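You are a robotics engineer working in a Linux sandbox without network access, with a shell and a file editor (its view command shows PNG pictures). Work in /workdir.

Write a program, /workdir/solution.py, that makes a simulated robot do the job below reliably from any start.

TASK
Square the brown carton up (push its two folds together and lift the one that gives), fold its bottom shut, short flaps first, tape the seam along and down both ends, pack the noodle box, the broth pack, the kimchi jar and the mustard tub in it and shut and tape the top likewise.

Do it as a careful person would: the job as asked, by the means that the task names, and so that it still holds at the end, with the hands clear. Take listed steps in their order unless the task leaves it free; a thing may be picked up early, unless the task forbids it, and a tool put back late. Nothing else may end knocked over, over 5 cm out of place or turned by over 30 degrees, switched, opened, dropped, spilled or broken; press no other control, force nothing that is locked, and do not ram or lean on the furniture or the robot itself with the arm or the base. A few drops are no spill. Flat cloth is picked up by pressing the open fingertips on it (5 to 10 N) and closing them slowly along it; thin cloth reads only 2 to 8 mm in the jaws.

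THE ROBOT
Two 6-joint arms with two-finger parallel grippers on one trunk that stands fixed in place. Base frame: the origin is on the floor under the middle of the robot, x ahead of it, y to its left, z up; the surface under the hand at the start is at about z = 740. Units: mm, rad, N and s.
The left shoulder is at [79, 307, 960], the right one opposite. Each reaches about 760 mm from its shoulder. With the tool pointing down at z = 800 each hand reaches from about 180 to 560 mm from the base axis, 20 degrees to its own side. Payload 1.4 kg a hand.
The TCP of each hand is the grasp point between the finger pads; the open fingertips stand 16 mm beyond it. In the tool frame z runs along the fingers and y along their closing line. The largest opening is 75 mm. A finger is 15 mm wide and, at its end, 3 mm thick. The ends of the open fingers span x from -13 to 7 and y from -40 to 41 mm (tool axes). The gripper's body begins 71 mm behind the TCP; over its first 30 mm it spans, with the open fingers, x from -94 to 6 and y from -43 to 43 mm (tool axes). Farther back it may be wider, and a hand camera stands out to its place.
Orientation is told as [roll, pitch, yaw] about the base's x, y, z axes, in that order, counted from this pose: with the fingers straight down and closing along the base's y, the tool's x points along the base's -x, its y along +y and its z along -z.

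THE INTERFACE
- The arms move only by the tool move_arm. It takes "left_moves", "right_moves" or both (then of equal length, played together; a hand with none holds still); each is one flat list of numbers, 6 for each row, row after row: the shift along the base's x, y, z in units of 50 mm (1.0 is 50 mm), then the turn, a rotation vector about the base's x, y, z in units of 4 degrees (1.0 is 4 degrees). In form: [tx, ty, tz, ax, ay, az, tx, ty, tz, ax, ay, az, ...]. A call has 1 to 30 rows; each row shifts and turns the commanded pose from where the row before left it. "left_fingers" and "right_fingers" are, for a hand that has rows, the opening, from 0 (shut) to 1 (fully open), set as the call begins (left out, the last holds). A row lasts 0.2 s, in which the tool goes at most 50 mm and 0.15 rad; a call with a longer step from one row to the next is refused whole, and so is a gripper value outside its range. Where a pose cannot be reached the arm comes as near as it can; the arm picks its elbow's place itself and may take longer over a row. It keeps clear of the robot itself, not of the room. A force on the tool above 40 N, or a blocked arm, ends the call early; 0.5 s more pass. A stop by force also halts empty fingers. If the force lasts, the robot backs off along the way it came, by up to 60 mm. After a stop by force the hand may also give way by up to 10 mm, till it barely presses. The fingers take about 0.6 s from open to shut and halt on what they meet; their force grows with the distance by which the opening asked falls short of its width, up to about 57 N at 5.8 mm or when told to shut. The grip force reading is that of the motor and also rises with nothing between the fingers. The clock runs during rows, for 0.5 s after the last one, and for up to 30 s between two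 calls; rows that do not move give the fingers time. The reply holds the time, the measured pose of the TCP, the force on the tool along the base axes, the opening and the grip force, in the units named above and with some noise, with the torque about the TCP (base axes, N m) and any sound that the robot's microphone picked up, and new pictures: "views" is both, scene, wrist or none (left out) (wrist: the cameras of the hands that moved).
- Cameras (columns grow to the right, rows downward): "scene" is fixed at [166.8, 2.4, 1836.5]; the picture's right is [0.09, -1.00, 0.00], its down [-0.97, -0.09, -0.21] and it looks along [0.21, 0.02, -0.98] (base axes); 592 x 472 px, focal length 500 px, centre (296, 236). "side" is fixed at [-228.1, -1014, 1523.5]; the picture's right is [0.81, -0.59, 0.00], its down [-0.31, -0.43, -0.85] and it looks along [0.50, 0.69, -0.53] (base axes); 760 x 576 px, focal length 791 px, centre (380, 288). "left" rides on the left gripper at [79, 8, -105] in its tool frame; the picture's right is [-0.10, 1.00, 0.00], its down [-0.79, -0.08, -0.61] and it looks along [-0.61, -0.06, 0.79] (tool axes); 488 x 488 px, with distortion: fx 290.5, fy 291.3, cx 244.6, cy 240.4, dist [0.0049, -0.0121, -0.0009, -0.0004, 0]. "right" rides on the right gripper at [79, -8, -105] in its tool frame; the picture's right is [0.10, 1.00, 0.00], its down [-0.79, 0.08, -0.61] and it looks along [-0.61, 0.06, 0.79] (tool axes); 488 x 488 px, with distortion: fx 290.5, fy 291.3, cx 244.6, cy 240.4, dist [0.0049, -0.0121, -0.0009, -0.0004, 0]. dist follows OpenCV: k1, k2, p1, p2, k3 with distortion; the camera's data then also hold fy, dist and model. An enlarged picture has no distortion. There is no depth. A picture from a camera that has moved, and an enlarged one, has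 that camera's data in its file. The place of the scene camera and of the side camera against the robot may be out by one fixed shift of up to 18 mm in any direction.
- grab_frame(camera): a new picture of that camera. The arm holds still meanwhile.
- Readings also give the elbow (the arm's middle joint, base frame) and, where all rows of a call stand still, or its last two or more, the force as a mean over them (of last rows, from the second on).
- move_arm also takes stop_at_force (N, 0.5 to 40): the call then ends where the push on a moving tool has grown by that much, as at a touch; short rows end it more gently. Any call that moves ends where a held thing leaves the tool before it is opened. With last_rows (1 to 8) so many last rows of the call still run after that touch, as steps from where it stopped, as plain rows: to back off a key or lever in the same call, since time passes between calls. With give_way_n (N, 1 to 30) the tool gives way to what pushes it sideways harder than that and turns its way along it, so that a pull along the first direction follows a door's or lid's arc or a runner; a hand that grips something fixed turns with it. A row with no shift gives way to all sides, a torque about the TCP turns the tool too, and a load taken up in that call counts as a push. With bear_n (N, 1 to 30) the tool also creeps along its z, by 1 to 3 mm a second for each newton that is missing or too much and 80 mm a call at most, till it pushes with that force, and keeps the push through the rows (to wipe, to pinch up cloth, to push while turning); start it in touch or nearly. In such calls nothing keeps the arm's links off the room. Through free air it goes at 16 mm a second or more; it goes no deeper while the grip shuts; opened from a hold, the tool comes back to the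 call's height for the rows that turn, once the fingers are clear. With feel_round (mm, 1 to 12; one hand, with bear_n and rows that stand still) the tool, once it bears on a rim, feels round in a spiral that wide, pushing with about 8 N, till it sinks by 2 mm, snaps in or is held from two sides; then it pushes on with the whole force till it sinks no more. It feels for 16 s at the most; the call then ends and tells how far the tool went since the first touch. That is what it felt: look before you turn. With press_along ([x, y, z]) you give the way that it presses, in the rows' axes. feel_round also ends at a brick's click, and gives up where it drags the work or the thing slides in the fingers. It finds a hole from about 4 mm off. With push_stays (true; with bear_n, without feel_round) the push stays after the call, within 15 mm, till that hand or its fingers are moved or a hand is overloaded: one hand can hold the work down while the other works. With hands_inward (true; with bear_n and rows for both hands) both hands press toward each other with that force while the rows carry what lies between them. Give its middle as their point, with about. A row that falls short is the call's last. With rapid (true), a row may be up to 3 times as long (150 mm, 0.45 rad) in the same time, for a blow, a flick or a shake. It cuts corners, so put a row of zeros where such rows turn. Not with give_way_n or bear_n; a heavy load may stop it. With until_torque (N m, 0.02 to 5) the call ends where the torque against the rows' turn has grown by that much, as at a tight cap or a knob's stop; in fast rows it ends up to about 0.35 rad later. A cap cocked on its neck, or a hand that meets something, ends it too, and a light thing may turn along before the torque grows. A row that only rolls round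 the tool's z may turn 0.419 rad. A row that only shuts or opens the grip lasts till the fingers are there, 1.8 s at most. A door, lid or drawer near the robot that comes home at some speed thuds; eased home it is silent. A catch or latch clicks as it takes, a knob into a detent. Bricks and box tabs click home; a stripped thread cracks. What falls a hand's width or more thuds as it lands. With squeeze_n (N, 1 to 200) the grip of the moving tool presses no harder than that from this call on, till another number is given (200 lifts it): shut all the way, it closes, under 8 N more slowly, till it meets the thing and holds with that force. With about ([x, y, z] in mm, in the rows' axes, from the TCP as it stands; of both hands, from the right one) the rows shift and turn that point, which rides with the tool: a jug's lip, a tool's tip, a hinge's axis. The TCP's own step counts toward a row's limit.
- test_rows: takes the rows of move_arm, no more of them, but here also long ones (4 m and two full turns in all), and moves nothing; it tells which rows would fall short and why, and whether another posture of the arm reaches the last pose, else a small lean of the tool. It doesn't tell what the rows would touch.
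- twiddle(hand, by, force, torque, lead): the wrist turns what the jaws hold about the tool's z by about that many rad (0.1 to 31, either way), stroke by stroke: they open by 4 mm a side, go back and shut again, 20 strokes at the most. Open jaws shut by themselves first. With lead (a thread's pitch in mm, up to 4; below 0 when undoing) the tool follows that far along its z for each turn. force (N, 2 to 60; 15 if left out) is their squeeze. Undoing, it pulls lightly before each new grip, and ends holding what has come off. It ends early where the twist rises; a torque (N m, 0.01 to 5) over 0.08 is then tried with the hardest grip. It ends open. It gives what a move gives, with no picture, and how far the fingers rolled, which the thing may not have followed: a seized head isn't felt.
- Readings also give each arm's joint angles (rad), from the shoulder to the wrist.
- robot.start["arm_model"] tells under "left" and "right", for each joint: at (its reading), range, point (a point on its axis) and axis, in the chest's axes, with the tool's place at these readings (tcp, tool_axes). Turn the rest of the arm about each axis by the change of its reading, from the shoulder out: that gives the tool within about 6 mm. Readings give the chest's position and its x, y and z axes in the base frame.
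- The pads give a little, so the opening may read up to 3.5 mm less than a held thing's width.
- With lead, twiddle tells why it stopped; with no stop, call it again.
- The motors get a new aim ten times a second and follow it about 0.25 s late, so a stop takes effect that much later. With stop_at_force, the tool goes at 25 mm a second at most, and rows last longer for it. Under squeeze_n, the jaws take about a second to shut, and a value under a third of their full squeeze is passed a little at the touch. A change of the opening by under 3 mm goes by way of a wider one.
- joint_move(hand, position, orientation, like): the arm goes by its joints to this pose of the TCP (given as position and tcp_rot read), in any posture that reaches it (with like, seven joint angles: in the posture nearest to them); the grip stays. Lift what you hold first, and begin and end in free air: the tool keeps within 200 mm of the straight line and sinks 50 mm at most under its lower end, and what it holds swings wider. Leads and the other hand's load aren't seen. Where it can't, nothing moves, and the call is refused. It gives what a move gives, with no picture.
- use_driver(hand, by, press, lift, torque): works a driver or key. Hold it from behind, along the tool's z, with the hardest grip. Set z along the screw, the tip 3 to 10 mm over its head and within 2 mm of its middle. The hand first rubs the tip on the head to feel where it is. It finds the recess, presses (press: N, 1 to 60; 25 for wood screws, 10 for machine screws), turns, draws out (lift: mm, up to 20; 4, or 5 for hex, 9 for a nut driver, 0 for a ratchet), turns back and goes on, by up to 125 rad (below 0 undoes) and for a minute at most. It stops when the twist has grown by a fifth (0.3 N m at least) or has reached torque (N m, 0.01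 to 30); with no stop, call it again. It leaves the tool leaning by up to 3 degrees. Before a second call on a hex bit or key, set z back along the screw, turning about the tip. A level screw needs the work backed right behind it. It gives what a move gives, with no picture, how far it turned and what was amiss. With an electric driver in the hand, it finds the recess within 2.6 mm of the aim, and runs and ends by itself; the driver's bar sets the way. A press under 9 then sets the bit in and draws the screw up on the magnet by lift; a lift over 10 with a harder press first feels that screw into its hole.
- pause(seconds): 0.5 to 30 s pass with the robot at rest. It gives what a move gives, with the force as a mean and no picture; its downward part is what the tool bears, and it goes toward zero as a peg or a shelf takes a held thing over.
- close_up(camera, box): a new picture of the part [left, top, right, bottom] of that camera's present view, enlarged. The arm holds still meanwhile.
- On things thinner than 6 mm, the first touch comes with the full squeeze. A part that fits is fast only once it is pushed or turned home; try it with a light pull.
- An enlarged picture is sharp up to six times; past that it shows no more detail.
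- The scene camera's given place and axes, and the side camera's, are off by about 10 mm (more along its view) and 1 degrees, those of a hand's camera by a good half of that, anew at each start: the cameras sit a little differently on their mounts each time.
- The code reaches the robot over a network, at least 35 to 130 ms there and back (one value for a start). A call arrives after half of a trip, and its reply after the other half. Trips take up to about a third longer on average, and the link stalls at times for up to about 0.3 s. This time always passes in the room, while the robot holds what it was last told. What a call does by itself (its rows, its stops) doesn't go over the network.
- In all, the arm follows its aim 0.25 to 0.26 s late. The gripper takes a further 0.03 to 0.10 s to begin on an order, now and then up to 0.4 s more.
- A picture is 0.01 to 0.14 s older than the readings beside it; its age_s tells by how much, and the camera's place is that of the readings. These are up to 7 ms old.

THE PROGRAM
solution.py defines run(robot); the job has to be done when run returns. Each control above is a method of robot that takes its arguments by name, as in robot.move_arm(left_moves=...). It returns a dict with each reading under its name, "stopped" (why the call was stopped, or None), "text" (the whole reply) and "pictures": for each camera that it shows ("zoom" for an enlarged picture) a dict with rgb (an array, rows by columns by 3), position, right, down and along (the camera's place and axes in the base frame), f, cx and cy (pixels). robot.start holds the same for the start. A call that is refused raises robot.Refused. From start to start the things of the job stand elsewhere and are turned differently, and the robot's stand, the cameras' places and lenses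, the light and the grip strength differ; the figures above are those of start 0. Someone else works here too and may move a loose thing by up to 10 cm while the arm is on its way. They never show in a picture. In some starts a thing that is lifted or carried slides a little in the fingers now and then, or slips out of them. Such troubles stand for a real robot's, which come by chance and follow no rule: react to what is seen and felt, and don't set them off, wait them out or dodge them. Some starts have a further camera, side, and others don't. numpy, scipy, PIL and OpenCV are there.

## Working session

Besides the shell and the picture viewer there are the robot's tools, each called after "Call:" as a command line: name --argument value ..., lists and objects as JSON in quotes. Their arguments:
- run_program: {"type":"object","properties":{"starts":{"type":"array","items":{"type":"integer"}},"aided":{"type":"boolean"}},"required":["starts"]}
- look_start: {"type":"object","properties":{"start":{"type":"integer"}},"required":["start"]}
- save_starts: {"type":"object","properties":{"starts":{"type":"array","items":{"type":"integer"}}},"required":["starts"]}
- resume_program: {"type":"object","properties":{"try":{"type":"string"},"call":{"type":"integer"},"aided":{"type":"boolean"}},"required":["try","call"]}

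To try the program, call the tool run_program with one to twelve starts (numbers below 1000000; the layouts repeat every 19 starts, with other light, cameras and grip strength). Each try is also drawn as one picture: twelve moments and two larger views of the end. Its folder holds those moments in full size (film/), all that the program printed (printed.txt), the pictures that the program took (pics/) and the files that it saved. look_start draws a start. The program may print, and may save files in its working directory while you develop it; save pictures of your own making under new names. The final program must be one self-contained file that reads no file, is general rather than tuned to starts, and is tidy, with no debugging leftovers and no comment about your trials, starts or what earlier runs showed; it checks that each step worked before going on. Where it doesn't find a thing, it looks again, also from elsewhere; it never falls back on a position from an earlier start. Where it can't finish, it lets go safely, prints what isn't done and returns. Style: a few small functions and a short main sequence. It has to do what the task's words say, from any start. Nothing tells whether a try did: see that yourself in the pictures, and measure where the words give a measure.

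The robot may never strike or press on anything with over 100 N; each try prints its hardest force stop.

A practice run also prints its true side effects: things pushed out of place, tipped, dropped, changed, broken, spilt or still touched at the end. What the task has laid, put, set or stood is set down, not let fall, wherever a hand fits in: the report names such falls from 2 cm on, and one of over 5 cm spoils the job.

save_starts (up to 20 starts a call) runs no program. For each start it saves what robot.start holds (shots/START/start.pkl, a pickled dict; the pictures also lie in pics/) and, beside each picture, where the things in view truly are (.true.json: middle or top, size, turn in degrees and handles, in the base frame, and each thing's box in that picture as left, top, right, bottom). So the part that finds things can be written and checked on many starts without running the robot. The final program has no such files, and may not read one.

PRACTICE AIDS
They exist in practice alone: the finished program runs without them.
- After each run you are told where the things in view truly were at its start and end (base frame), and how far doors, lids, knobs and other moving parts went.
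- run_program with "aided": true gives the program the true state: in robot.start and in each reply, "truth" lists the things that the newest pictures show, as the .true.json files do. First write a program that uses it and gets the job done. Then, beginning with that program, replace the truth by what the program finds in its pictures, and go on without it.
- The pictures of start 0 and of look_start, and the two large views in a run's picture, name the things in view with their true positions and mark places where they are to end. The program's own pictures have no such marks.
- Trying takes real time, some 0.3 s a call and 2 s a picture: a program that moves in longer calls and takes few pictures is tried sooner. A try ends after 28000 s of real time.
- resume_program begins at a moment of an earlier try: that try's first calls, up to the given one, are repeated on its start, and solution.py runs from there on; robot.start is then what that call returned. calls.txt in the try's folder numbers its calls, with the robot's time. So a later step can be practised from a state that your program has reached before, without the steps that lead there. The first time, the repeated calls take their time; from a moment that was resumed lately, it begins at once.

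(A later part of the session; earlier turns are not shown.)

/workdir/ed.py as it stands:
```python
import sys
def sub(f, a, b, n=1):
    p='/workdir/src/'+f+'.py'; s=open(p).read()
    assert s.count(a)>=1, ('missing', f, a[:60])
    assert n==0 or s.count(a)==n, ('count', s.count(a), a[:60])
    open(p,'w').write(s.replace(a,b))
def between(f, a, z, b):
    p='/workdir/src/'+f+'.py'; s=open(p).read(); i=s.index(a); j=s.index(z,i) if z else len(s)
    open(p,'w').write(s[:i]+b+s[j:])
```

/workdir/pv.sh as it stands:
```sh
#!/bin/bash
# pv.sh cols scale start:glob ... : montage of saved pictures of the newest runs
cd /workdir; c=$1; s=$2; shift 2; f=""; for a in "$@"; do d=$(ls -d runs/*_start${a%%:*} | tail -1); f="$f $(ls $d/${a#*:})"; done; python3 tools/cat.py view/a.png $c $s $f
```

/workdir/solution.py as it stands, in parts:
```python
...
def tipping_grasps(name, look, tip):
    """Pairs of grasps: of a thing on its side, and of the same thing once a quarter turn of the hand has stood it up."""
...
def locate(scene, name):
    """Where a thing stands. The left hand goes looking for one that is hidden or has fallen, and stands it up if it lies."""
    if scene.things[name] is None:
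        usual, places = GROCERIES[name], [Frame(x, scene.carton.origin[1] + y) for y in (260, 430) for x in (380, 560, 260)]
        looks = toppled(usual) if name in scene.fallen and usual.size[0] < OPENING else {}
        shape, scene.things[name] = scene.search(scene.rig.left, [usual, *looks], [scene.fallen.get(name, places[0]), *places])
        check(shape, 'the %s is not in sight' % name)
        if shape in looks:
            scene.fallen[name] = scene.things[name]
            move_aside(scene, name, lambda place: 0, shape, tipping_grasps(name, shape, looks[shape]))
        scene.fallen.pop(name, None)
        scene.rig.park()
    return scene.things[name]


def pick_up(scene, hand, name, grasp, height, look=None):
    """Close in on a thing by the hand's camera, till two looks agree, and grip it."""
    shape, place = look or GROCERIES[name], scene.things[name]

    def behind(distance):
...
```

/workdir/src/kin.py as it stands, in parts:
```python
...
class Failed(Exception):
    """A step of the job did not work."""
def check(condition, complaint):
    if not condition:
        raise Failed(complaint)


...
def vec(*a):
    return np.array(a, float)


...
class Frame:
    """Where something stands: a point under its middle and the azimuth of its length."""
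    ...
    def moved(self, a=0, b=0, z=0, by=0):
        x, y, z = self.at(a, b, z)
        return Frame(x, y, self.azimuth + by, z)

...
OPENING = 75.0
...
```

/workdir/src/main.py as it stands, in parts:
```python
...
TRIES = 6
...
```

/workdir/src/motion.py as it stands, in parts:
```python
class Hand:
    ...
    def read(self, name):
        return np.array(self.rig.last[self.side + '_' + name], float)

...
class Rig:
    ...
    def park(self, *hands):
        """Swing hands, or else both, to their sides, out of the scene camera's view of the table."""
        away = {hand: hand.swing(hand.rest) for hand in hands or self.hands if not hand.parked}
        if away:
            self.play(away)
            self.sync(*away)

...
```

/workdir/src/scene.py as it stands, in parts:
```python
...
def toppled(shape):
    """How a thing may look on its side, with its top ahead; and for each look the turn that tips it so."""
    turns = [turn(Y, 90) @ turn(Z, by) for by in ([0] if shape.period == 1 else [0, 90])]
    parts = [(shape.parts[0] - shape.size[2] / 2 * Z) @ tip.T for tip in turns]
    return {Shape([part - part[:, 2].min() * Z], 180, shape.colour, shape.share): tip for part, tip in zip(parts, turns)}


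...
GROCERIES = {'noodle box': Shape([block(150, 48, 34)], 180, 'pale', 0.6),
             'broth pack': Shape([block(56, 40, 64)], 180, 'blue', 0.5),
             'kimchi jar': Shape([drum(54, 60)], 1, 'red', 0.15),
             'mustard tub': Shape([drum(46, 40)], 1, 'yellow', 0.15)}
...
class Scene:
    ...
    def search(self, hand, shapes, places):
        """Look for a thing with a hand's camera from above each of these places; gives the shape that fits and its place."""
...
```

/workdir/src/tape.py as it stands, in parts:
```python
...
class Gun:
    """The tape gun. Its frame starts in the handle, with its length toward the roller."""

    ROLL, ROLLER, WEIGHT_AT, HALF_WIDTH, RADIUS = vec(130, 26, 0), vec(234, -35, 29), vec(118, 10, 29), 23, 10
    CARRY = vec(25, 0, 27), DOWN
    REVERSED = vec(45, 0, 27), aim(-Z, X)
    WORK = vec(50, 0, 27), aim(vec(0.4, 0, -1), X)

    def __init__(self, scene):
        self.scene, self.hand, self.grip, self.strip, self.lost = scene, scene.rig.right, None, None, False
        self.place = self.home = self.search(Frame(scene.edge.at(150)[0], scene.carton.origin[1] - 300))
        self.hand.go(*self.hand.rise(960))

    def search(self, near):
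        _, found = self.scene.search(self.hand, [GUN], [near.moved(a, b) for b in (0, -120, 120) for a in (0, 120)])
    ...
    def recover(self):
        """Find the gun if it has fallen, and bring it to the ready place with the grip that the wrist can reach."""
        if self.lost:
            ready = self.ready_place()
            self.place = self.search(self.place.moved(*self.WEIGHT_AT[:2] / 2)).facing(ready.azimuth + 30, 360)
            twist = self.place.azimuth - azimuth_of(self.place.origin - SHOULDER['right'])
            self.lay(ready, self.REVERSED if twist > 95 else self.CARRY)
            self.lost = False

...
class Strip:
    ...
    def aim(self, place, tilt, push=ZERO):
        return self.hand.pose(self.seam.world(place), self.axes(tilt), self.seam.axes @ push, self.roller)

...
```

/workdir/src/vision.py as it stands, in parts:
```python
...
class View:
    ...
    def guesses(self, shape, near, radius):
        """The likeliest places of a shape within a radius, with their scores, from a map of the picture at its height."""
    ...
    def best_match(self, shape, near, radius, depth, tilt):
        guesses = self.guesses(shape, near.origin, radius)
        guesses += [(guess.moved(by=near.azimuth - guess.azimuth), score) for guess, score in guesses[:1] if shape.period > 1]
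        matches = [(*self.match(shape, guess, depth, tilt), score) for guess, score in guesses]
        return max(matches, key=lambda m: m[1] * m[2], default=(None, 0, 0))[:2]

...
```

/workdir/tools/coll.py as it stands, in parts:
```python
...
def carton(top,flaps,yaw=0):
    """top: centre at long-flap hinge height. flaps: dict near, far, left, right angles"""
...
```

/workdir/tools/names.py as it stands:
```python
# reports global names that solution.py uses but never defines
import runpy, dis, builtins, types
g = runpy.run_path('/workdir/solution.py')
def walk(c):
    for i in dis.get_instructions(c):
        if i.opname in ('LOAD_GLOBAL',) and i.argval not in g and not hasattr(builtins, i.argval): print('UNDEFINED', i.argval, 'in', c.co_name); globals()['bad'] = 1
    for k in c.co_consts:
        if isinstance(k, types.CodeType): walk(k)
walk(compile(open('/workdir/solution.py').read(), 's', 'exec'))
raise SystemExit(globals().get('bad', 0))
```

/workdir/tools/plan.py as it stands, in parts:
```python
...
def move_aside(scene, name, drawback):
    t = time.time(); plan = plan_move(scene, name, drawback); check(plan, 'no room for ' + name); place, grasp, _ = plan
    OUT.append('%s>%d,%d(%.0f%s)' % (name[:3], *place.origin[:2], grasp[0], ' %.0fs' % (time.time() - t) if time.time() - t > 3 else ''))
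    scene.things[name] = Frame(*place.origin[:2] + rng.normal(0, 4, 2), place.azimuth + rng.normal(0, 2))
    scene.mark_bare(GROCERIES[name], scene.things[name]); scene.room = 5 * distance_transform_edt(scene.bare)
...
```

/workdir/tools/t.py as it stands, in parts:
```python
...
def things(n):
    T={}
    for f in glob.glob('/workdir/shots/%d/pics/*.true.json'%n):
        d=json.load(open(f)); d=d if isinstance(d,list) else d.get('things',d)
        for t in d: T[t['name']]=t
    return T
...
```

```bash
cd /workdir && sed -n '/DROP GUN/,$p' runs/078_start60/log.txt | cut -c1-170 | head -50; echo ......; sed -n '/DROP GUN at 0.84/,$p' runs/078_start62/log.txt | cut -c1-170 | head -24; ls runs/078_start60 | tr '\n' ' '; ls runs/078_start62 | tr '\n' ' '
```

```text
DROP GUN at 0.89 [ 367 -543  932]
233#126 back_off  -> None 
DROPPED gun ([381.0, -518.0, 769.0], 5.0, 0)
235#130   wrist red tape F(425,-623,751|62) 0.97  true ([289.0, -545.0, 769.0], 5.0, 0)
239#132   wrist red tape F(415,-627,746|60) 0.77  true ([289.0, -545.0, 769.0], 5.0, 0)
241#134   wrist red tape F(416,-627,747|60) 0.72  true ([289.0, -545.0, 769.0], 5.0, 0)
242#136   wrist red tape None 0.00  true ([289.0, -545.0, 769.0], 5.0, 0)
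247#138   wrist red tape F(419,-629,753|62) 0.99  true ([289.0, -545.0, 769.0], 5.0, 0)
253#140 seize ([45  0 27],R) FAILED Failed the fingers missed the tape gun
253#140 lay F(329,-585,740|39) ([45  0 27],R) FAILED Failed the fingers missed the tape gun
261#146 back_off  -> None 
261#147 find_carton  -> F(341,-250,740|109) h9 misfit 1.8 
264#149   wrist red tape F(433,-620,746|56) 0.63  true ([289.0, -545.0, 769.0], 5.0, 0)
268#151   wrist red tape None 0.00  true ([289.0, -545.0, 769.0], 5.0, 0)
272#153   wrist red tape F(427,-619,749|56) 0.58  true ([289.0, -545.0, 769.0], 5.0, 0)
276#155   wrist red tape None 0.00  true ([289.0, -545.0, 769.0], 5.0, 0)
280#157   wrist red tape F(428,-617,749|56) 0.62  true ([289.0, -545.0, 769.0], 5.0, 0)
284#159   wrist red tape None 0.00  true ([289.0, -545.0, 769.0], 5.0, 0)
289#161   wrist red tape F(427,-618,749|56) 0.59  true ([289.0, -545.0, 769.0], 5.0, 0)
295#163 seize ([45  0 27],R) -> None F(427,-618,740|56) w21.8
302#168 lay F(329,-585,740|39) ([45  0 27],R) -> None F(329,-585,740|39) w59.8
RESULT gun ([381.0, -518.0, 769.0], 5.0, 0)
304#170   wrist red tape None 0.00  true ([289.0, -545.0, 769.0], 5.0, 0)
308#172   wrist red tape None 0.00  true ([289.0, -545.0, 769.0], 5.0, 0)
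311#174   wrist red tape None 0.00  true ([289.0, -545.0, 769.0], 5.0, 0)
314#176   wrist red tape None 0.00  true ([289.0, -545.0, 769.0], 5.0, 0)
316#178   wrist red tape None 0.00  true ([289.0, -545.0, 769.0], 5.0, 0)
319#180   wrist red tape F(263,-645,742|42) 0.27  true ([289.0, -545.0, 769.0], 5.0, 0)
322#182   wrist red tape F(445,-526,739|-164) 0.20  true ([289.0, -545.0, 769.0], 5.0, 0)
322#182 take  FAILED Failed the tape gun is not in sight
330#188 back_off  -> None 
DROPPED gun ([381.0, -518.0, 769.0], 5.0, 0)
RESULT gun ([381.0, -518.0, 769.0], 5.0, 0)
334#192   wrist red tape None 0.00  true ([289.0, -545.0, 769.0], 5.0, 0)
338#194   wrist red tape None 0.00  true ([289.0, -545.0, 769.0], 5.0, 0)
341#196   wrist red tape None 0.00  true ([289.0, -545.0, 769.0], 5.0, 0)
344#198   wrist red tape None 0.00  true ([289.0, -545.0, 769.0], 5.0, 0)
346#200   wrist red tape None 0.00  true ([289.0, -545.0, 769.0], 5.0, 0)
349#202   wrist red tape F(265,-644,742|42) 0.27  true ([289.0, -545.0, 769.0], 5.0, 0)
352#204   wrist red tape F(446,-525,740|-164) 0.19  true ([289.0, -545.0, 769.0], 5.0, 0)
352#204 take  FAILED Failed the tape gun is not in sight
360#210 back_off  -> None 
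DROPPED gun ([381.0, -518.0, 769.0], 5.0, 0)
RESULT gun ([381.0, -518.0, 769.0], 5.0, 0)
364#214   wrist red tape None 0.00  true ([289.0, -545.0, 769.0], 5.0, 0)
368#216   wrist red tape None 0.00  true ([289.0, -545.0, 769.0], 5.0, 0)
371#218   wrist red tape None 0.00  true ([289.0, -545.0, 769.0], 5.0, 0)
374#220   wrist red tape None 0.00  true ([289.0, -545.0, 769.0], 5.0, 0)
376#222   wrist red tape None 0.00  true ([289.0, -545.0, 769.0], 5.0, 0)
379#224   wrist red tape F(263,-645,743|43) 0.26  true ([289.0, -545.0, 769.0], 5.0, 0)
......
DROP GUN at 0.84 [ 432 -462  962]
313#177 back_off  -> None 
DROPPED gun ([496.0, -444.0, 769.0], 85.0, 0)
316#181   wrist red tape F(496,-547,751|84) 0.90  true ([505.0, -539.0, 769.0], 85.0, 0)
319#183   wrist red tape F(503,-546,745|84) 0.65  true ([505.0, -539.0, 769.0], 85.0, 0)
321#185   wrist red tape F(504,-544,745|84) 0.64  true ([505.0, -539.0, 769.0], 85.0, 0)
323#187   wrist red tape F(502,-583,723|83) 0.37  true ([505.0, -539.0, 769.0], 85.0, 0)
323#187 seize ([45  0 27],R) FAILED Failed the tape gun is not where it was
323#187 lay F(406,-529,740|51) ([45  0 27],R) FAILED Failed the tape gun is not where it was
332#193 back_off  -> None 
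332#194 find_carton  -> F(441,-114,740|96) h9 misfit 2.2 
334#196   wrist red tape F(500,-547,750|85) 0.99  true ([505.0, -539.0, 769.0], 85.0, 0)
338#198   wrist red tape F(503,-546,745|84) 0.63  true ([505.0, -539.0, 769.0], 85.0, 0)
339#200   wrist red tape F(503,-545,746|84) 0.65  true ([505.0, -539.0, 769.0], 85.0, 0)
341#202   wrist red tape F(500,-589,734|83) 0.34  true ([505.0, -539.0, 769.0], 85.0, 0)
341#202 seize ([45  0 27],R) FAILED Failed the tape gun is not where it was
341#202 lay F(406,-529,740|51) ([45  0 27],R) FAILED Failed the tape gun is not where it was
350#208 back_off  -> None 
350#209 find_carton  -> F(441,-114,740|96) h9 misfit 2.2 
353#211   wrist red tape F(500,-547,749|85) 0.99  true ([505.0, -539.0, 769.0], 85.0, 0)
356#213   wrist red tape F(502,-546,745|84) 0.64  true ([505.0, -539.0, 769.0], 85.0, 0)
358#215   wrist red tape F(505,-544,746|84) 0.65  true ([505.0, -539.0, 769.0], 85.0, 0)
360#217   wrist red tape F(497,-607,744|84) 0.33  true ([505.0, -539.0, 769.0], 85.0, 0)
360#217 seize ([45  0 27],R) FAILED Failed the tape gun is not where it was
calls.txt film film.png log.txt moves.txt pics printed.txt s01_tips.jpg s02_red.jpg s03_mus.jpg s04_mus.jpg s05_box.jpg s06_mus.jpg s07_mus.jpg s08_box.jpg s09_bro.jpg s10_bro.jpg s11_box.jpg s12_box.jpg s13_kim.jpg s14_kim.jpg s15_box.jpg s16_kim.jpg s17_kim.jpg s18_kim.jpg s19_kim.jpg s20_box.jpg s21_box.jpg s22_red.jpg s23_red.jpg s24_red.jpg s25_red.jpg s26_red.jpg s27_red.jpg s28_gun.jpg s29_red.jpg s30_red.jpg s31_red.jpg s32_red.jpg s33_red.jpg s34_box.jpg s35_red.jpg s36_red.jpg s37_red.jpg s38_red.jpg s39_red.jpg s40_red.jpg s41_red.jpg s42_red.jpg s43_red.jpg s44_red.jpg s45_red.jpg s46_red.jpg s47_red.jpg s48_red.jpg s49_gun.jpg s50_red.jpg s51_red.jpg s52_red.jpg s53_red.jpg s54_red.jpg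 s55_red.jpg s56_red.jpg s57_gun.jpg s58_red.jpg s59_red.jpg s60_red.jpg s61_red.jpg s62_red.jpg s63_red.jpg s64_red.jpg s65_gun.jpg solution.py calls.txt film film.png log.txt moves.txt pics printed.txt s01_tips.jpg s02_red.jpg s03_bro.jpg s04_bro.jpg s05_box.jpg s06_bro.jpg s07_bro.jpg s08_bro.jpg s09_bro.jpg s10_bro.jpg s11_box.jpg s12_box.jpg s13_kim.jpg s14_kim.jpg s15_box.jpg s16_kim.jpg s17_kim.jpg s18_box.jpg s19_mus.jpg s20_mus.jpg s21_box.jpg s22_mus.jpg s23_mus.jpg s24_box.jpg s25_red.jpg s26_red.jpg s27_red.jpg s28_red.jpg s29_red.jpg s30_red.jpg s31_gun.jpg s32_red.jpg s33_red.jpg s34_red.jpg s35_red.jpg s36_red.jpg s37_red.jpg s38_red.jpg s39_red.jpg s40_red.jpg s41_red.jpg s42_gun.jpg s43_red.jpg s44_red.jpg s45_red.jpg s46_red.jpg s47_box.jpg s48_red.jpg s49_red.jpg s50_red.jpg s51_red.jpg s52_box.jpg s53_red.jpg s54_red.jpg s55_red.jpg s56_red.jpg s57_box.jpg s58_red.jpg s59_red.jpg s60_red.jpg s61_red.jpg s62_box.jpg s63_red.jpg s64_red.jpg s65_red.jpg s66_red.jpg s67_box.jpg s68_red.jpg s69_red.jpg s70_red.jpg s71_red.jpg s72_box.jpg s73_fail.jpg solution.py 
```

```bash
cd /workdir && ./pv.sh 4 0.8 "60:s28_gun.jpg" "60:s29_red.jpg" "60:s35_red.jpg" "60:s49_gun.jpg" "62:s42_gun.jpg" "62:s43_red.jpg" "62:s45_red.jpg" "62:s46_red.jpg"; cat src/dev.py
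```

```text
(1172, 2840, 3)


# ---- development helpers
import json, pickle, traceback, functools
np.set_printoptions(precision=1, suppress=True, linewidth=200)
_LOG = open('log.txt', 'a')
_RIG = []
def log(*a):
    print(*a, file=_LOG, flush=True)
def show(v):
    if isinstance(v, Frame): return 'F(%.0f,%.0f,%.0f|%.0f)' % (*v.origin, v.azimuth)
    if isinstance(v, np.ndarray): return str(np.round(v)).replace('. ', ' ').replace('.]', ']') if v.ndim == 1 else 'R'
    if isinstance(v, (tuple, list)): return '(' + ','.join(map(show, v[:4])) + ')'
    if isinstance(v, float): return '%.2f' % v
    if isinstance(v, (str, int, bool, np.bool_)) or v is None: return str(v)
    return v.side[0] if isinstance(v, Hand) else ''
def now(): return '%3.0f#%d' % (_RIG[0].last['t'], _RIG[0].robot.n) if _RIG else ''
def traced(owner, name, extra=None):
    f = owner[name] if isinstance(owner, dict) else getattr(owner, name)
    def g(*a, **k):
        head = name + ' ' + ' '.join(filter(None, map(show, a)))
        try: r = f(*a, **k)
        except Exception as e:
            log(now(), head, 'FAILED', type(e).__name__, str(e)[:150]); raise
        log(now(), head, '->', show(r), extra(*a) if extra else '')
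        return r
    if isinstance(owner, dict): owner[name] = g
    else: setattr(owner, name, g)
TRUTH = {}
class Counting:
    def __init__(self, robot, n=0):
        self.robot, self.n, self.start, self.Refused = robot, n, robot.start, robot.Refused
        self.note(robot.start)
    def note(self, r):
        self.seen = {t['name'].replace('brown carton ', ''): t for t in r.get('truth', [])}
        TRUTH.update(self.seen)
    def __getattr__(self, name):
        def call(**k):
            self.n += 1
            r = self.latest = getattr(self.robot, name)(**k); self.note(r)
            return r
        return call
_MOVES = open('moves.txt', 'a')
_BOX = [None]; _STRIP = []
def boxtruth():
    T = _RIG[0].robot.seen
    for a, b in (('front wall', 'back wall'), ('left wall', 'right wall')):
        if a in T and b in T:
            c = (vec(*T[a]['centre']) + T[b]['centre']) / 2; d = vec(*T[b]['centre']) - T[a]['centre']
            v = np.r_[c, (azimuth_of(d) + (90 if a[0] == 'f' else 0)) % 180]
            break
    else:
        t = T.get('inside top') or T.get('brown carton')
        if not t: return ''
        v = np.r_[t['centre'], t['yaw'] % 180]
    s = 'BOX' + show(v) + ' ' + ' '.join(x for x in angles().split('TRUE')[0].split() if not x.endswith('=90'))
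    if s == _BOX[0]: return ''
    _BOX[0] = s
    return s
def true_roller():
    T = _RIG[0].robot.seen; g = T.get('red tape gun'); hand = _RIG[0].right
    if not g or 'front wall' not in T or 'back wall' not in T or not g.get('handles'): return ''
    c = (vec(*T['front wall']['centre']) + T['back wall']['centre']) / 2; d = vec(*T['back wall']['centre']) - T['front wall']['centre']
    box = Frame(*c[:2], azimuth_of(d) + 90, c[2] + 56).facing(_STRIP[0].seam.azimuth)
    H = vec(*g['handles'][0]); G = hand.axes @ Gun.WORK[1].T
    G = Rotation.from_rotvec(np.cross(unit(G @ vec(93.7, 17.6, 0)), unit(vec(*g['centre']) - H))).as_matrix() @ G
    return ' T' + show(box.local(H + G @ vec(234, -35, 0)))
_play = Rig.play
def _traced_play(rig, paths, *a, **k):
    try: return _play(rig, paths, *a, **k)
    finally:
        r = rig.last
        worst = {h: min(slack(h.side, *p) for p in path) for h, path in paths.items()}
        s = ' | '.join('%s tip%s F%s w%.0f%s' % (h.side[0], show(h.where()), show(h.read('force')), h.width, ' SLACK%.2f' % worst[h] if worst[h] < 0.01 else '') for h in paths)
        if _STRIP and rig.right.holds == 'tape gun' and rig.right in paths: s += ' ROLLER' + show(_STRIP[0].where()) + true_roller()
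        print(now(), traceback.extract_stack()[-3].name, s, str(r['stopped'] or '').replace('the force on the tool changed by as much as was asked', 'TOUCH')[:45 if 'asked' in str(r['stopped']) else 130], *[l for l in r['text'].split('\n') if 'heard' in l or 'reach' in l], boxtruth(), file=_MOVES, flush=True)
Rig.play = _traced_play
def angles():
    T = _RIG[0].robot.seen; s = []
    for n in ('right wall', 'left wall'):
        if n in T: s.append('%s=%.0f' % (n[0] + 'W', T[n]['now']))
    for e in ('bottom', 'top'):
        s += ['%s=%.0f' % (n[0] + e[0].upper(), T[k]['now']) for n in ('left', 'right', 'front', 'back') for k in ['%s %s flap' % (n, e)] if k in T and abs(T[k]['now']) > 3]
    if 'front wall' in T and 'back wall' in T: s.append('TRUE' + show((vec(*T['front wall']['centre']) + T['back wall']['centre']) / 2))
    return ' '.join(s)
_N = [0]
def keep(tag, view, shapes=()):
    im = cv2.resize(view.rgb[..., ::-1], None, fx=1.5, fy=1.5)
    for shape, f in shapes:
        if f:
            for u in view.project(view.outline([f.world(p) for p in shape.parts])[0]): cv2.circle(im, (int((u[0] + .5) * 1.5), int((u[1] + .5) * 1.5)), 1, (255, 0, 255), -1)
    _N[0] += 1
    cv2.imwrite('s%02d_%s.jpg' % (_N[0], tag), im)
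_view = View.__init__
_PICS = []
def _view_init(self, picture, shift=ZERO):
    _view(self, picture, shift)
    self.rgb = picture['rgb'] if picture.get('dist') is None else cv2.undistort(picture['rgb'], self.lens, np.array(picture['dist'], float))
    self.number = _RIG[0].robot.n
View.__init__ = _view_init
_rate = View.rate
def _view_rate(self, shape, *a, **k):
    f, support = _rate(self, shape, *a, **k)
    if self.rgb.shape[0] == self.rgb.shape[1]:
        name = 'red tape gun' if shape.period == 360 else [n for n, s in GROCERIES.items() if s.colour == shape.colour][0]; t = TRUTH.get(name)
        usual = shape is GUN or shape in GROCERIES.values()
        log(now(), '  wrist', name[:8], show(f), '%.2f' % support, '' if usual else 'LYING' + show(shape.size), 'true', t and (t.get('handles', [t['centre']])[0], t['yaw'], t['tilt']))
        keep(name[:3], self, [(shape, f)])
    return f, support
View.rate = _view_rate
_FITS = []
_match = Scene.match_carton
def _match_carton(scene, state):
    r = _match(scene, state); _FITS.append(r[0]); return r
Scene.match_carton = _match_carton
def _after_carton(scene, *states):
    keep('box', scene.view, [(scene.shape, scene.carton)] + [(GROCERIES[n], f) for n, f in scene.things.items()])
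    s = 'h%.0f misfit %s %s' % (scene.shape.size[2], ' '.join('%.1f' % f for f in _FITS), angles()); _FITS.clear()
    return s
import os, glob, time
class _P(pickle.Pickler):
    def persistent_id(self, o):
        if isinstance(o, type) and globals().get(o.__name__) is o and o.__module__ == __name__: return o.__name__
        if o is FLAT: return 'FLAT'
class _U(pickle.Unpickler):
    def persistent_load(self, name): return globals()[name]
def _key(r): return np.r_[r['t'], r['left_position'], r['right_position']]
def save(scene, k):
    rig = scene.rig; view, robot, last = scene.view, rig.robot, rig.last
    robot.pause(seconds=0.5); last = rig.last = robot.latest
    scene.view = rig.robot = rig.last = None
    name = '/workdir/states/%s_%d' % (os.path.basename(os.getcwd()), robot.n)
    with open(name + '.pkl', 'wb') as f: _P(f).dump((scene, k, robot.n, TRUTH))
    np.save(name + '.npy', _key(last))
    scene.view, rig.robot, rig.last = view, robot, last
    log(now(), '======== SAVED step', k)
def load(robot):
    names = sorted(glob.glob('/workdir/states/*.npy'), reverse=True)
    name = min(names, key=lambda n: round(norm((np.load(n) - _key(robot.start)) * (3, 1, 1, 1, 1, 1, 1))))
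    scene, k, n, truth = _U(open(name[:-3] + 'pkl', 'rb')).load()
    TRUTH.update(truth)
    scene.rig.robot, scene.rig.last = Counting(robot, n), robot.start
    _RIG[:] = [scene.rig]
    log('resumed', name, k, norm(np.load(name) - _key(robot.start)))
    scene.look()
    if scene.gun and scene.gun.grip: scene.gun.grip = Gun.WORK
    return scene, k
def stepper(upto=99, after={}):
    def run(robot):
        t0 = time.time()
        try:
            scene, k = load(robot) if robot.start['t'] > 1 else (Scene(Rig(robot)), 0)
            for k in range(k, min(upto, len(JOB))):
                _, driver, *step = JOB[k]
                driver(scene, *[globals().get(getattr(s, '__name__', ''), s) for s in step])
                if k in after: after[k](scene)
                save(scene, k + 1)
            log('DONE')
        except Exception:
            log(''.join(traceback.format_exc().splitlines(True)[-9:])[-600:])
            try: snap('fail')
            except Exception: pass
        log('real time %.0f' % (time.time() - t0))
    return run
def snap(tag, camera='scene'):
    keep(tag, View(_RIG[0].picture(camera)))
_rig = Rig.__init__
def _rig_init(self, robot):
    _RIG[:] = [self]; _rig(self, Counting(robot))
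Rig.__init__ = _rig_init
traced(Scene, 'find_carton', _after_carton)
traced(Scene, 'place_camera', lambda s: show(s.shift))
traced(Scene, 'find_limits', lambda s: show(s.leaflet) + show(s.edge))
traced(Hand, 'bear')
for _n in ('line_up', 'down_last_end', 'gauge'): traced(Strip, _n, lambda s, *a: show(s.seam) + ' roller' + show(s.roller - Gun.WORK[1].T @ (Gun.ROLLER - Gun.WORK[0])) + ' at' + show(s.where()))
for _n in ('seize', 'lay', 'take', 'put_down'): traced(Gun, _n, lambda s, *a: show(s.place) + ' w%.1f' % s.hand.width)
traced(globals(), 'survey', lambda s: show(s.station) + ' '.join(n[:3] + show(f) + str(TRUTH.get(n, {}).get('centre', '')) for n, f in s.things.items()))
traced(globals(), 'pick_up', lambda s, h, *a: 'w%.1f mount%s' % (h.width, show(h.mount)))
traced(globals(), 'let_go', lambda h, *a: show(h.where()))
def _packed_truth(scene, name):
    T = _RIG[0].robot.seen or TRUTH; t = T.get(name) or TRUTH.get(name)
    if not t or 'front wall' not in TRUTH or 'back wall' not in TRUTH: return ''
    c = (vec(*TRUTH['front wall']['centre']) + TRUTH['back wall']['centre']) / 2; d = vec(*TRUTH['back wall']['centre']) - TRUTH['front wall']['centre']
    box = Frame(*c[:2], azimuth_of(d) + 90).facing(90); seen = _find_packed(scene, name)
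    return 'local %s TRUE %s yaw %s tilt %s' % (seen is not None and show(scene.carton.local(seen)), show(box.local(vec(*t['centre']))), t['yaw'], t['tilt'])
_find_packed = find_packed
traced(globals(), 'find_packed', _packed_truth); traced(globals(), 'stow', lambda s, n: show(s.errors[n])); traced(globals(), 'take_again'); traced(Strip, 'stick', lambda s, *a: show(s.seam)); traced(Scene, 'is_shut')
for _n in ('pry', 'plan_move', 'drag', 'square_up', 'stand_up', 'fold_short_flaps', 'fold_long_flaps', 'swivel', 'lay_down', 'pack', 'hold_both_flaps', 'tape', 'back_off'): traced(globals(), _n)
_roll = Strip.aim
def _strip_aim(s, place, tilt, push=ZERO):
    _STRIP[:] = [s]; return _roll(s, place, tilt, push)
Strip.aim = _strip_aim
def photograph_ends(scene):
    box = scene.carton
    for hand in scene.rig.hands:
        end = box.at(hand.sign * 113, 0, scene.shape.size[2] - 30); out = hand.sign * box.along
        P = end + 150 * out + 60 * Z; R = hand.leaned(P, aim(slant(-out, 25), -out if False else out))
        hand.go(*hand.route(P, R, TABLE + 300), jaws=OPENING)
        snap('end' + hand.side[0], hand.side)
        hand.go(*hand.rise(TABLE + 300))
    scene.rig.park()
def guarded(f):
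    def run(robot):
        try: f(robot)
        except Exception: log(traceback.format_exc()[-700:])
    return run
_offset = fingertip_offset
def fingertip_offset(view, poses):
    d = _offset(view, poses); tips = np.vstack([finger(-1, 0), finger(1, 0)])
    fits = [view.fit([tips], p + d, R, vec(15, 15, 0.01, 0.01, 0.01, 3), 12, 'grey', 'not grey') for p, R in poses]
    log('tips', *[show(f[0] - p) + '%.2f' % f[2] for f, (p, R) in zip(fits, poses)])
    keep('tips', view, [(Shape([p + d + tips @ R.T], 1, '', 1), Frame(0, 0, 0, 0)) for p, R in poses])
    return d
```

View /workdir/view/a.png

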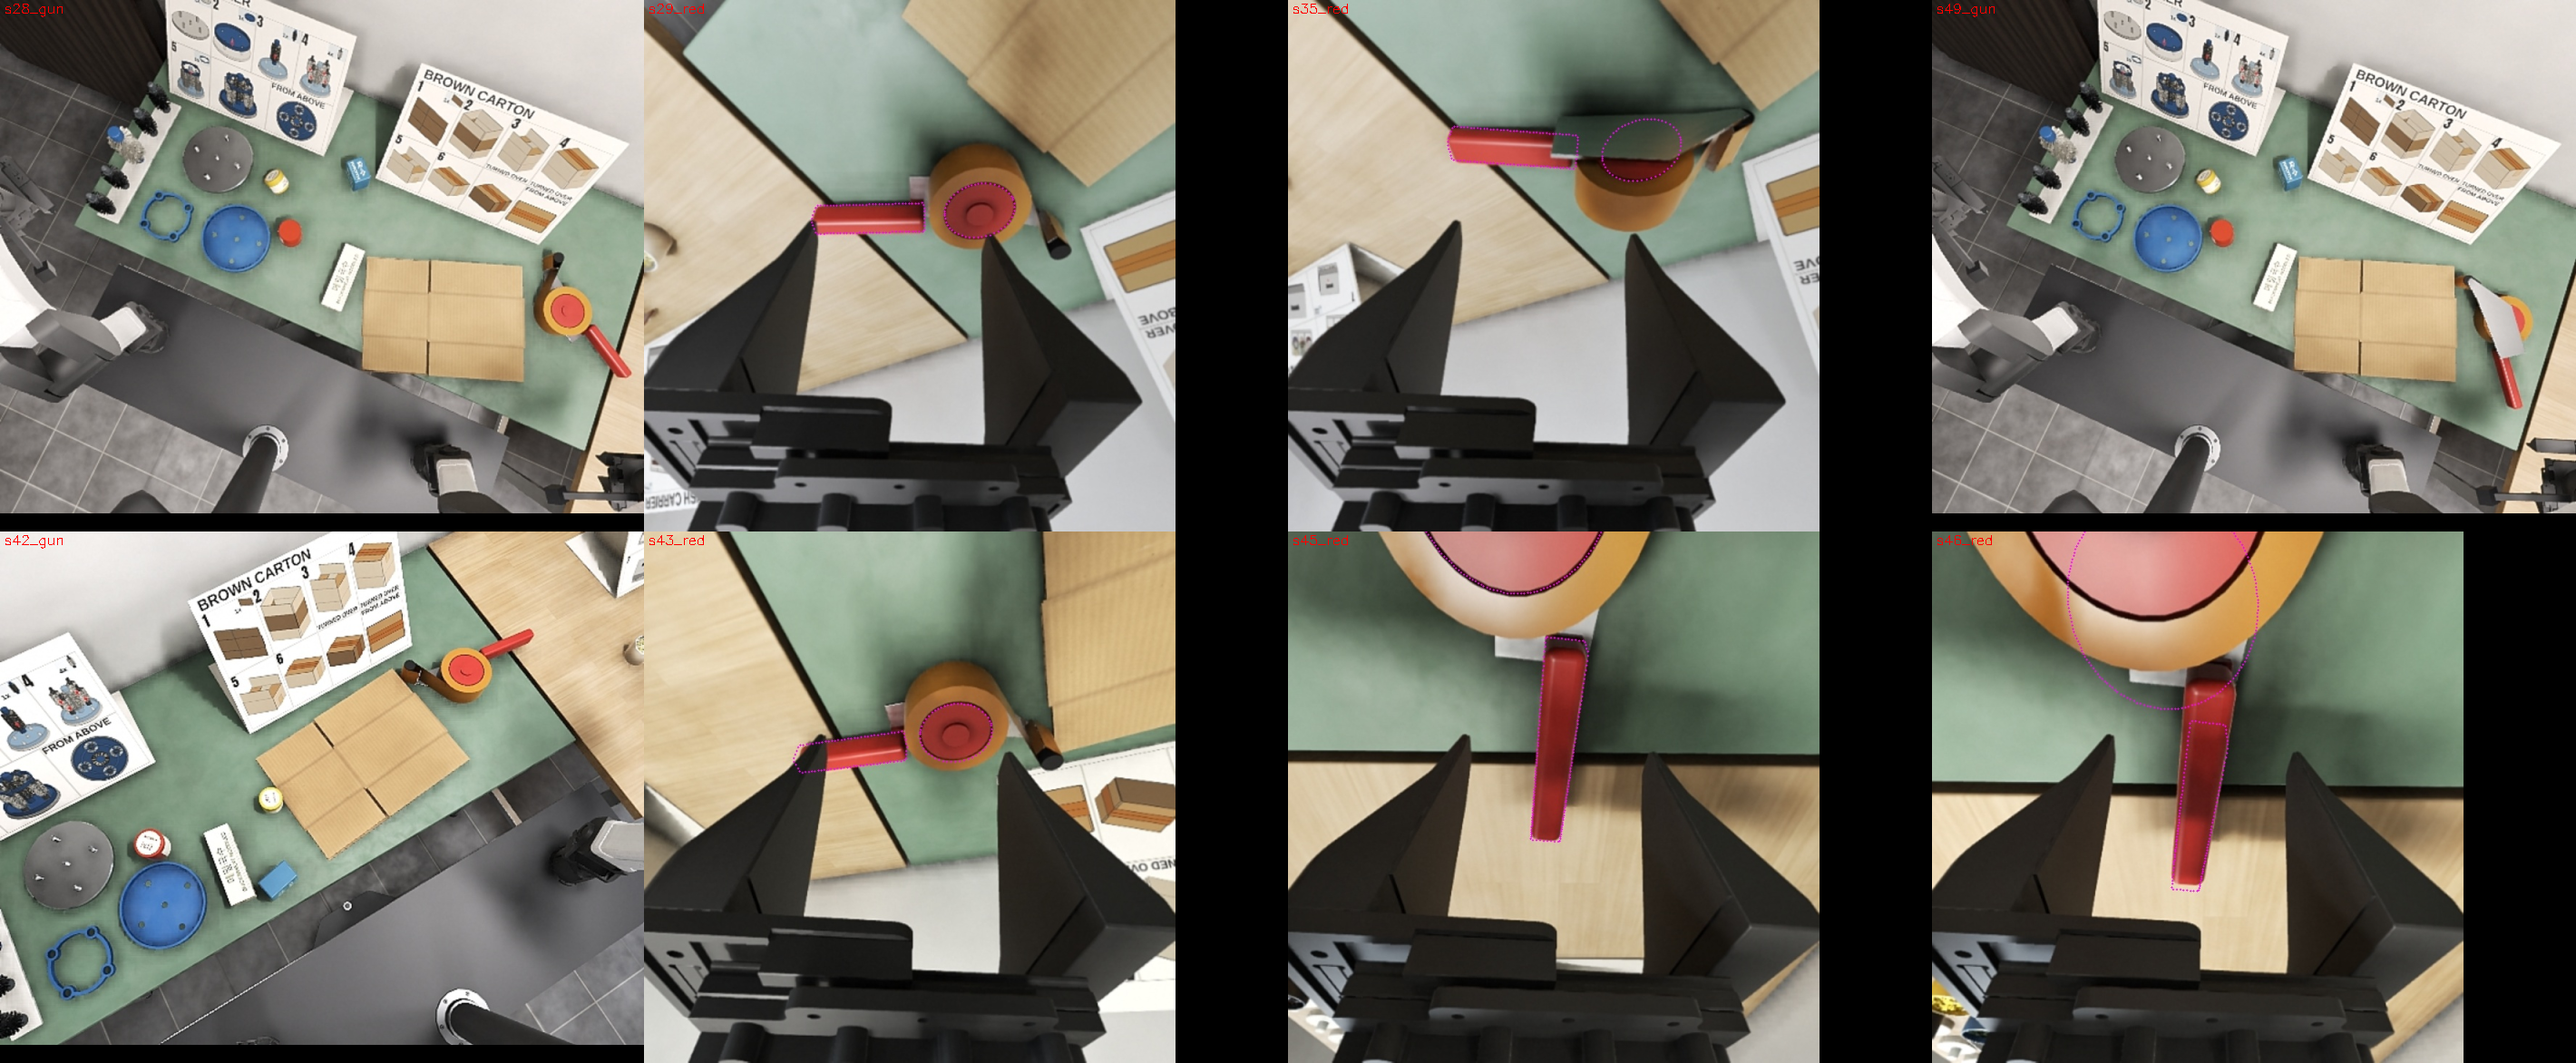

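```bash
cd /workdir && head -30 runs/078_start65/log.txt | cut -c1-170; grep -n "reach" runs/078_start65/moves.txt | cut -c1-330 | head -12; sed -n '/DROPPED mustard/,/ITEMS FAILED/p' runs/078_start70/log.txt | cut -c1-150 | head -14; sed -n '/DROPPED broth/,/RESULT broth/p' runs/078_start62/log.txt | cut -c1-150
```

```text
tips [ 5 37 -0]0.55 [-0 25 -0]0.58
 12#6 place_camera  -> None [-13 -24  13]
 18#8 find_limits  -> None F(560,-105,740|0)F(195,-105,740|0)
 22#10   wrist red tape F(323,-398,739|11) 0.89  true ([320.0, -400.0, 769.0], 8.0, 0)
 23#11 survey  -> None F(400,-88,740|90)nooF(544,235,740|-4)[541.0, 230.0, 757.0] broF(502,381,740|-40)[497.0, 374.0, 772.0] kimF(385,240,740|-0)[381.0, 232.0, 770.0] mus
 23#11 plan_move mustard tub -> (F(260,240,740|-0),(0.00,[ 0  0 21],R),(0.00,[ 0  0 21],R)) 
 27#13   wrist mustard  F(253,254,738|1) 0.86  true ([249.0, 254.0, 760.0], 129.0, 0)
 29#15   wrist mustard  F(253,253,737|-2) 0.90  true ([249.0, 254.0, 760.0], 129.0, 0)
 34#18 pick_up l mustard tub (0.00,[ 0  0 21],R) 875 -> None w44.6 mount[ 6 -0  4]
 53#38 back_off  FAILED Failed a pose was out of reach
 61#48 back_off  FAILED Failed a pose was out of reach
 70#58 back_off  FAILED Failed a pose was out of reach
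 78#68 back_off  FAILED Failed a pose was out of reach
ITEMS FAILED the hands could not back off
 80#71   wrist red tape F(320,-401,742|11) 0.99  true ([320.0, -400.0, 769.0], 8.0, 0)
 82#73   wrist red tape F(320,-402,742|10) 0.96  true ([320.0, -400.0, 769.0], 8.0, 0)
 83#75   wrist red tape F(325,-401,737|10) 0.97  true ([320.0, -400.0, 769.0], 8.0, 0)
 86#77 seize ([25  0 27],R) -> None F(325,-401,738|10) w21.7
 95#82 lay F(401,-473,740|59) -> None F(401,-473,738|59) w59.8
101#84   wrist red tape F(399,-478,748|58) 0.98  true ([400.0, -474.0, 769.0], 57.0, 0)
103#86   wrist red tape F(399,-478,746|58) 1.00  true ([400.0, -474.0, 769.0], 57.0, 0)
104#88   wrist red tape F(399,-478,748|58) 0.93  true ([400.0, -474.0, 769.0], 57.0, 0)
108#90 seize ([50  0 27],R) -> None F(399,-478,748|58) w21.7
110#91 take  -> None F(399,-478,748|58) w21.7
DROP GUN at 0.24 [ 359 -279 1139]
133#106 back_off  FAILED Failed a pose was out of reach
141#116 back_off  FAILED Failed a pose was out of reach
150#126 back_off  FAILED Failed a pose was out of reach
158#136 back_off  FAILED Failed a pose was out of reach
GUN FAILED the hands could not back off
14: 44#28 _traced_play l tip[259 240 809] F[ 1  0 -0] w45  left hand out of reach, approached as far as the arm can: row 1 (row 1: the arm would meet the robot's body; short by 3.0 mm and 0.087 rad) 
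15: 44#28 _traced_play l tip[259 240 809] F[ 1  0 -0] w45  left hand out of reach, approached as far as the arm can: row 1 (row 1: the arm would meet the robot's body; short by 3.0 mm and 0.087 rad) 
16: 44#28 _traced_play l tip[259 240 809] F[ 1  0 -0] w45  left hand out of reach, approached as far as the arm can: row 1 (row 1: the arm would meet the robot's body; short by 3.0 mm and 0.087 rad) 
17: 44#28 _traced_play l tip[259 240 809] F[ 1  0 -0] w45  left hand out of reach, approached as far as the arm can: row 1 (row 1: the arm would meet the robot's body; short by 3.0 mm and 0.087 rad) 
18: 44#28 _traced_play l tip[259 240 809] F[ 1  0 -0] w45  left hand out of reach, approached as far as the arm can: row 1 (row 1: the arm would meet the robot's body; short by 3.0 mm and 0.087 rad) 
19: 44#28 _traced_play l tip[259 240 809] F[ 1  0 -0] w45  left hand out of reach, approached as far as the arm can: row 1 (row 1: the arm would meet the robot's body; short by 3.0 mm and 0.087 rad) 
20: 44#28 _traced_play l tip[259 240 809] F[ 1  0 -0] w45  left hand out of reach, approached as far as the arm can: row 1 (row 1: the arm would meet the robot's body; short by 3.0 mm and 0.087 rad) 
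21: 44#28 _traced_play l tip[259 240 809] F[ 1  0 -0] w45  left hand out of reach, approached as far as the arm can: row 1 (row 1: the arm would meet the robot's body; short by 3.0 mm and 0.087 rad) 
22: 44#28 drop_item l tip[259 240 809] F[ 1  0 -0] w45  left hand out of reach, approached as far as the arm can: row 1 (row 1: the arm would meet the robot's body; short by 3.0 mm and 0.087 rad) 
23: 53#38 _traced_play l tip[258 239 835] F[ 0  0 -1] w45  left hand out of reach, approached as far as the arm can: row 1 (row 1: the arm would meet the robot's body; short by 19.0 mm and 0.0 rad) 
24: 53#38 _traced_play l tip[258 239 835] F[ 0  0 -1] w45  left hand out of reach, approached as far as the arm can: row 1 (row 1: the arm would meet the robot's body; short by 19.0 mm and 0.0 rad) 
25: 53#38 _traced_play l tip[258 239 835] F[ 0  0 -1] w45  left hand out of reach, approached as far as the arm can: row 1 (row 1: the arm would meet the robot's body; short by 19.0 mm and 0.0 rad) 
DROPPED mustard tub ([539.0, 145.0, 763.0], 70.0, 88)
114#59   wrist mustard  F(534,152,738|0) 0.78  true ([539.0, 145.0, 763.0], 70.0, 88)
114#59   wrist mustard  F(532,154,742|76) 1.15 LYING[40 46 46] true ([539.0, 145.0, 763.0], 70.0, 88)
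114#59 plan_move mustard tub (((0.00,[-4  0 19],R),(0.00,[ 4  0 16],R)),((0.00,[-4  0 19],R),(0.00,[ 4  0 16],R)),((0.70,[-3  0 19],R),(0.70,[ 4  0 17
130#65 back_off  -> None 
130#66 find_carton  -> F(438,-173,740|80) h9 misfit 0.6 rW=2
134#68   wrist mustard  F(533,152,739|0) 0.76  true ([539.0, 145.0, 763.0], 70.0, 88)
134#68   wrist mustard  F(532,154,742|78) 1.10 LYING[40 46 46] true ([539.0, 145.0, 763.0], 70.0, 88)
134#68 plan_move mustard tub (((0.00,[-4  0 19],R),(0.00,[ 4  0 16],R)),((0.00,[-4  0 19],R),(0.00,[ 4  0 16],R)),((0.70,[-3  0 19],R),(0.70,[ 4  0 17
151#74 back_off  -> None 
151#75 find_carton  -> F(438,-173,740|80) h9 misfit 0.7 rW=2
154#77   wrist mustard  F(534,152,739|0) 0.76  true ([539.0, 145.0, 763.0], 70.0, 88)
154#77   wrist mustard  F(532,154,742|78) 1.19 LYING[40 46 46] true ([539.0, 145.0, 763.0], 70.0, 88)
154#77 plan_move mustard tub (((0.00,[-4  0 19],R),(0.00,[ 4  0 16],R)),((0.00,[-4  0 19],R),(0.00,[ 4  0 16],R)),((0.70,[-3  0 19],R),(0.70,[ 4  0 17
DROPPED broth pack ([305.0, 149.0, 772.0], -76.0, 0)
 67#36   wrist broth pa F(301,174,731|2) 0.54  true ([305.0, 149.0, 772.0], -76.0, 0)
 67#36   wrist broth pa F(311,165,734|101) 0.86 LYING[64 40 56] true ([305.0, 149.0, 772.0], -76.0, 0)
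 67#36   wrist broth pa F(316,160,729|96) 0.79 LYING[64 56 40] true ([305.0, 149.0, 772.0], -76.0, 0)
 67#36 plan_move broth pack (((0.00,[-4  0 24],R),(0.00,[ 4  0 28],R)),((0.00,[-4  0 24],R),(0.00,[ 4  0 28],R)),((0.70,[-3  0 24],R),(0.70,[ 4  0 29]
 70#38   wrist broth pa F(318,150,757|98) 0.72 LYING[64 40 56] true ([305.0, 149.0, 772.0], -76.0, 0)
 72#40   wrist broth pa F(319,151,755|98) 0.71 LYING[64 40 56] true ([305.0, 149.0, 772.0], -76.0, 0)
 78#43 pick_up l broth pack (0.70,[-3  0 24],R) 875 -> None w39.8 mount[-8 -3 14]
 89#47 let_go l 40 -> None [310 140 758]
 96#51 find_carton  -> F(446,-131,740|93) h9 misfit 0.9 
 96#52 find_carton  -> F(446,-131,740|93) h9 misfit 0.9 
RESULT broth pack ([303.0, 150.0, 768.0], 122.0, 90)
```

```bash
cd /workdir && cat > /tmp/e.py <<'EOF'
exec(open('/workdir/ed.py').read())
sub('tape', "    REVERSED = vec(45, 0, 27), aim(-Z, X)\n", "")
sub('tape', "self.REVERSED if twist > 95", "self.WORK if twist > 95")
sub('vision', """        guesses += [(guess.moved(by=near.azimuth - guess.azimuth), score) for guess, score in guesses[:1] if shape.period > 1]
""", """        if guesses and shape.period > 1:
            guess, score = guesses[0]
            guesses += [(guess.moved(by=by), score) for by in (near.azimuth - guess.azimuth, shape.period / 2)]
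""")
sub('goods', """    if scene.things[name] is None:
        usual, places = GROCERIES[name], [Frame(x, scene.carton.origin[1] + y) for y in (260, 430) for x in (380, 560, 260)]
        looks = toppled(usual) if name in scene.fallen and usual.size[0] < OPENING else {}
        shape, scene.things[name] = scene.search(scene.rig.left, [usual, *looks], [scene.fallen.get(name, places[0]), *places])
        check(shape, 'the %s is not in sight' % name)
        if shape in looks:
            scene.fallen[name] = scene.things[name]
            move_aside(scene, name, lambda place: 0, shape, tipping_grasps(name, shape, looks[shape]))
        scene.fallen.pop(name, None)
        scene.rig.park()
    return scene.things[name]
""", """    usual, places = GROCERIES[name], [Frame(x, scene.carton.origin[1] + y) for y in (260, 430) for x in (380, 560, 260)]
    for _ in range(TRIES):
        if scene.things[name]:
            return scene.things[name]
        looks = toppled(usual) if name in scene.fallen and usual.size[0] < OPENING else {}
        shape, scene.things[name] = scene.search(scene.rig.left, [usual, *looks], [scene.fallen.get(name, places[0]), *places])
        check(shape, 'the %s is not in sight' % name)
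        if shape is usual:
            scene.fallen.pop(name, None)
            scene.rig.park()
        else:
            scene.fallen[name] = scene.things[name]
            move_aside(scene, name, lambda place: 0, shape, tipping_grasps(name, shape, looks[shape]))
            scene.fallen[name], scene.things[name] = scene.things[name], None
    raise Failed('the %s would not stand up' % name)
""")
EOF
python3 /tmp/e.py && cat exp/steps2.py build.sh sum.sh && ./build.sh exp/steps2.py
```

```text
def _ends(scene):
    if int(os.getcwd().split('start')[-1]) % 3 == 1:
        try: photograph_ends(scene)
        except Exception as e: log('ends failed', e); back_off(scene)
run = stepper(after={13: _ends})
#!/bin/bash
# build.sh [final | extra files...] : concatenates src files into solution.py
cd /workdir; S="src/kin.py src/motion.py src/vision.py src/scene.py src/goods.py src/carton.py src/tape.py src/main.py"
if [ "$1" = final ]; then cat $S > solution.py; else cat $S src/dev.py "$@" > solution.py; fi
mkdir -p /tmp/chk; cd /tmp/chk; python3 -c "import runpy; assert runpy.run_path('/workdir/solution.py')['run']" && python3 /workdir/tools/names.py && echo built
#!/bin/bash
# sum.sh RUN : one line or so per start
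cd /workdir; for d in $(ls -d runs/$1_start* | sort -t t -k3 -n); do n=${d##*start}; echo "$n (L$((n%19))) $(grep -o 'SAVED step.*' $d/log.txt | tail -1) $(tail -1 $d/log.txt) sim $(grep -o '^ *[0-9]*#[0-9]*' $d/log.txt | tail -1)"; grep -E "FAILED" $d/log.txt | awk '{k=$0; sub(/^[^F]*FAILED/,"",k); sub(/.*FAILED/,"",k); if (k!=p) print "     " $0; p=k}' | cut -c1-${W:-200}; done
built
```

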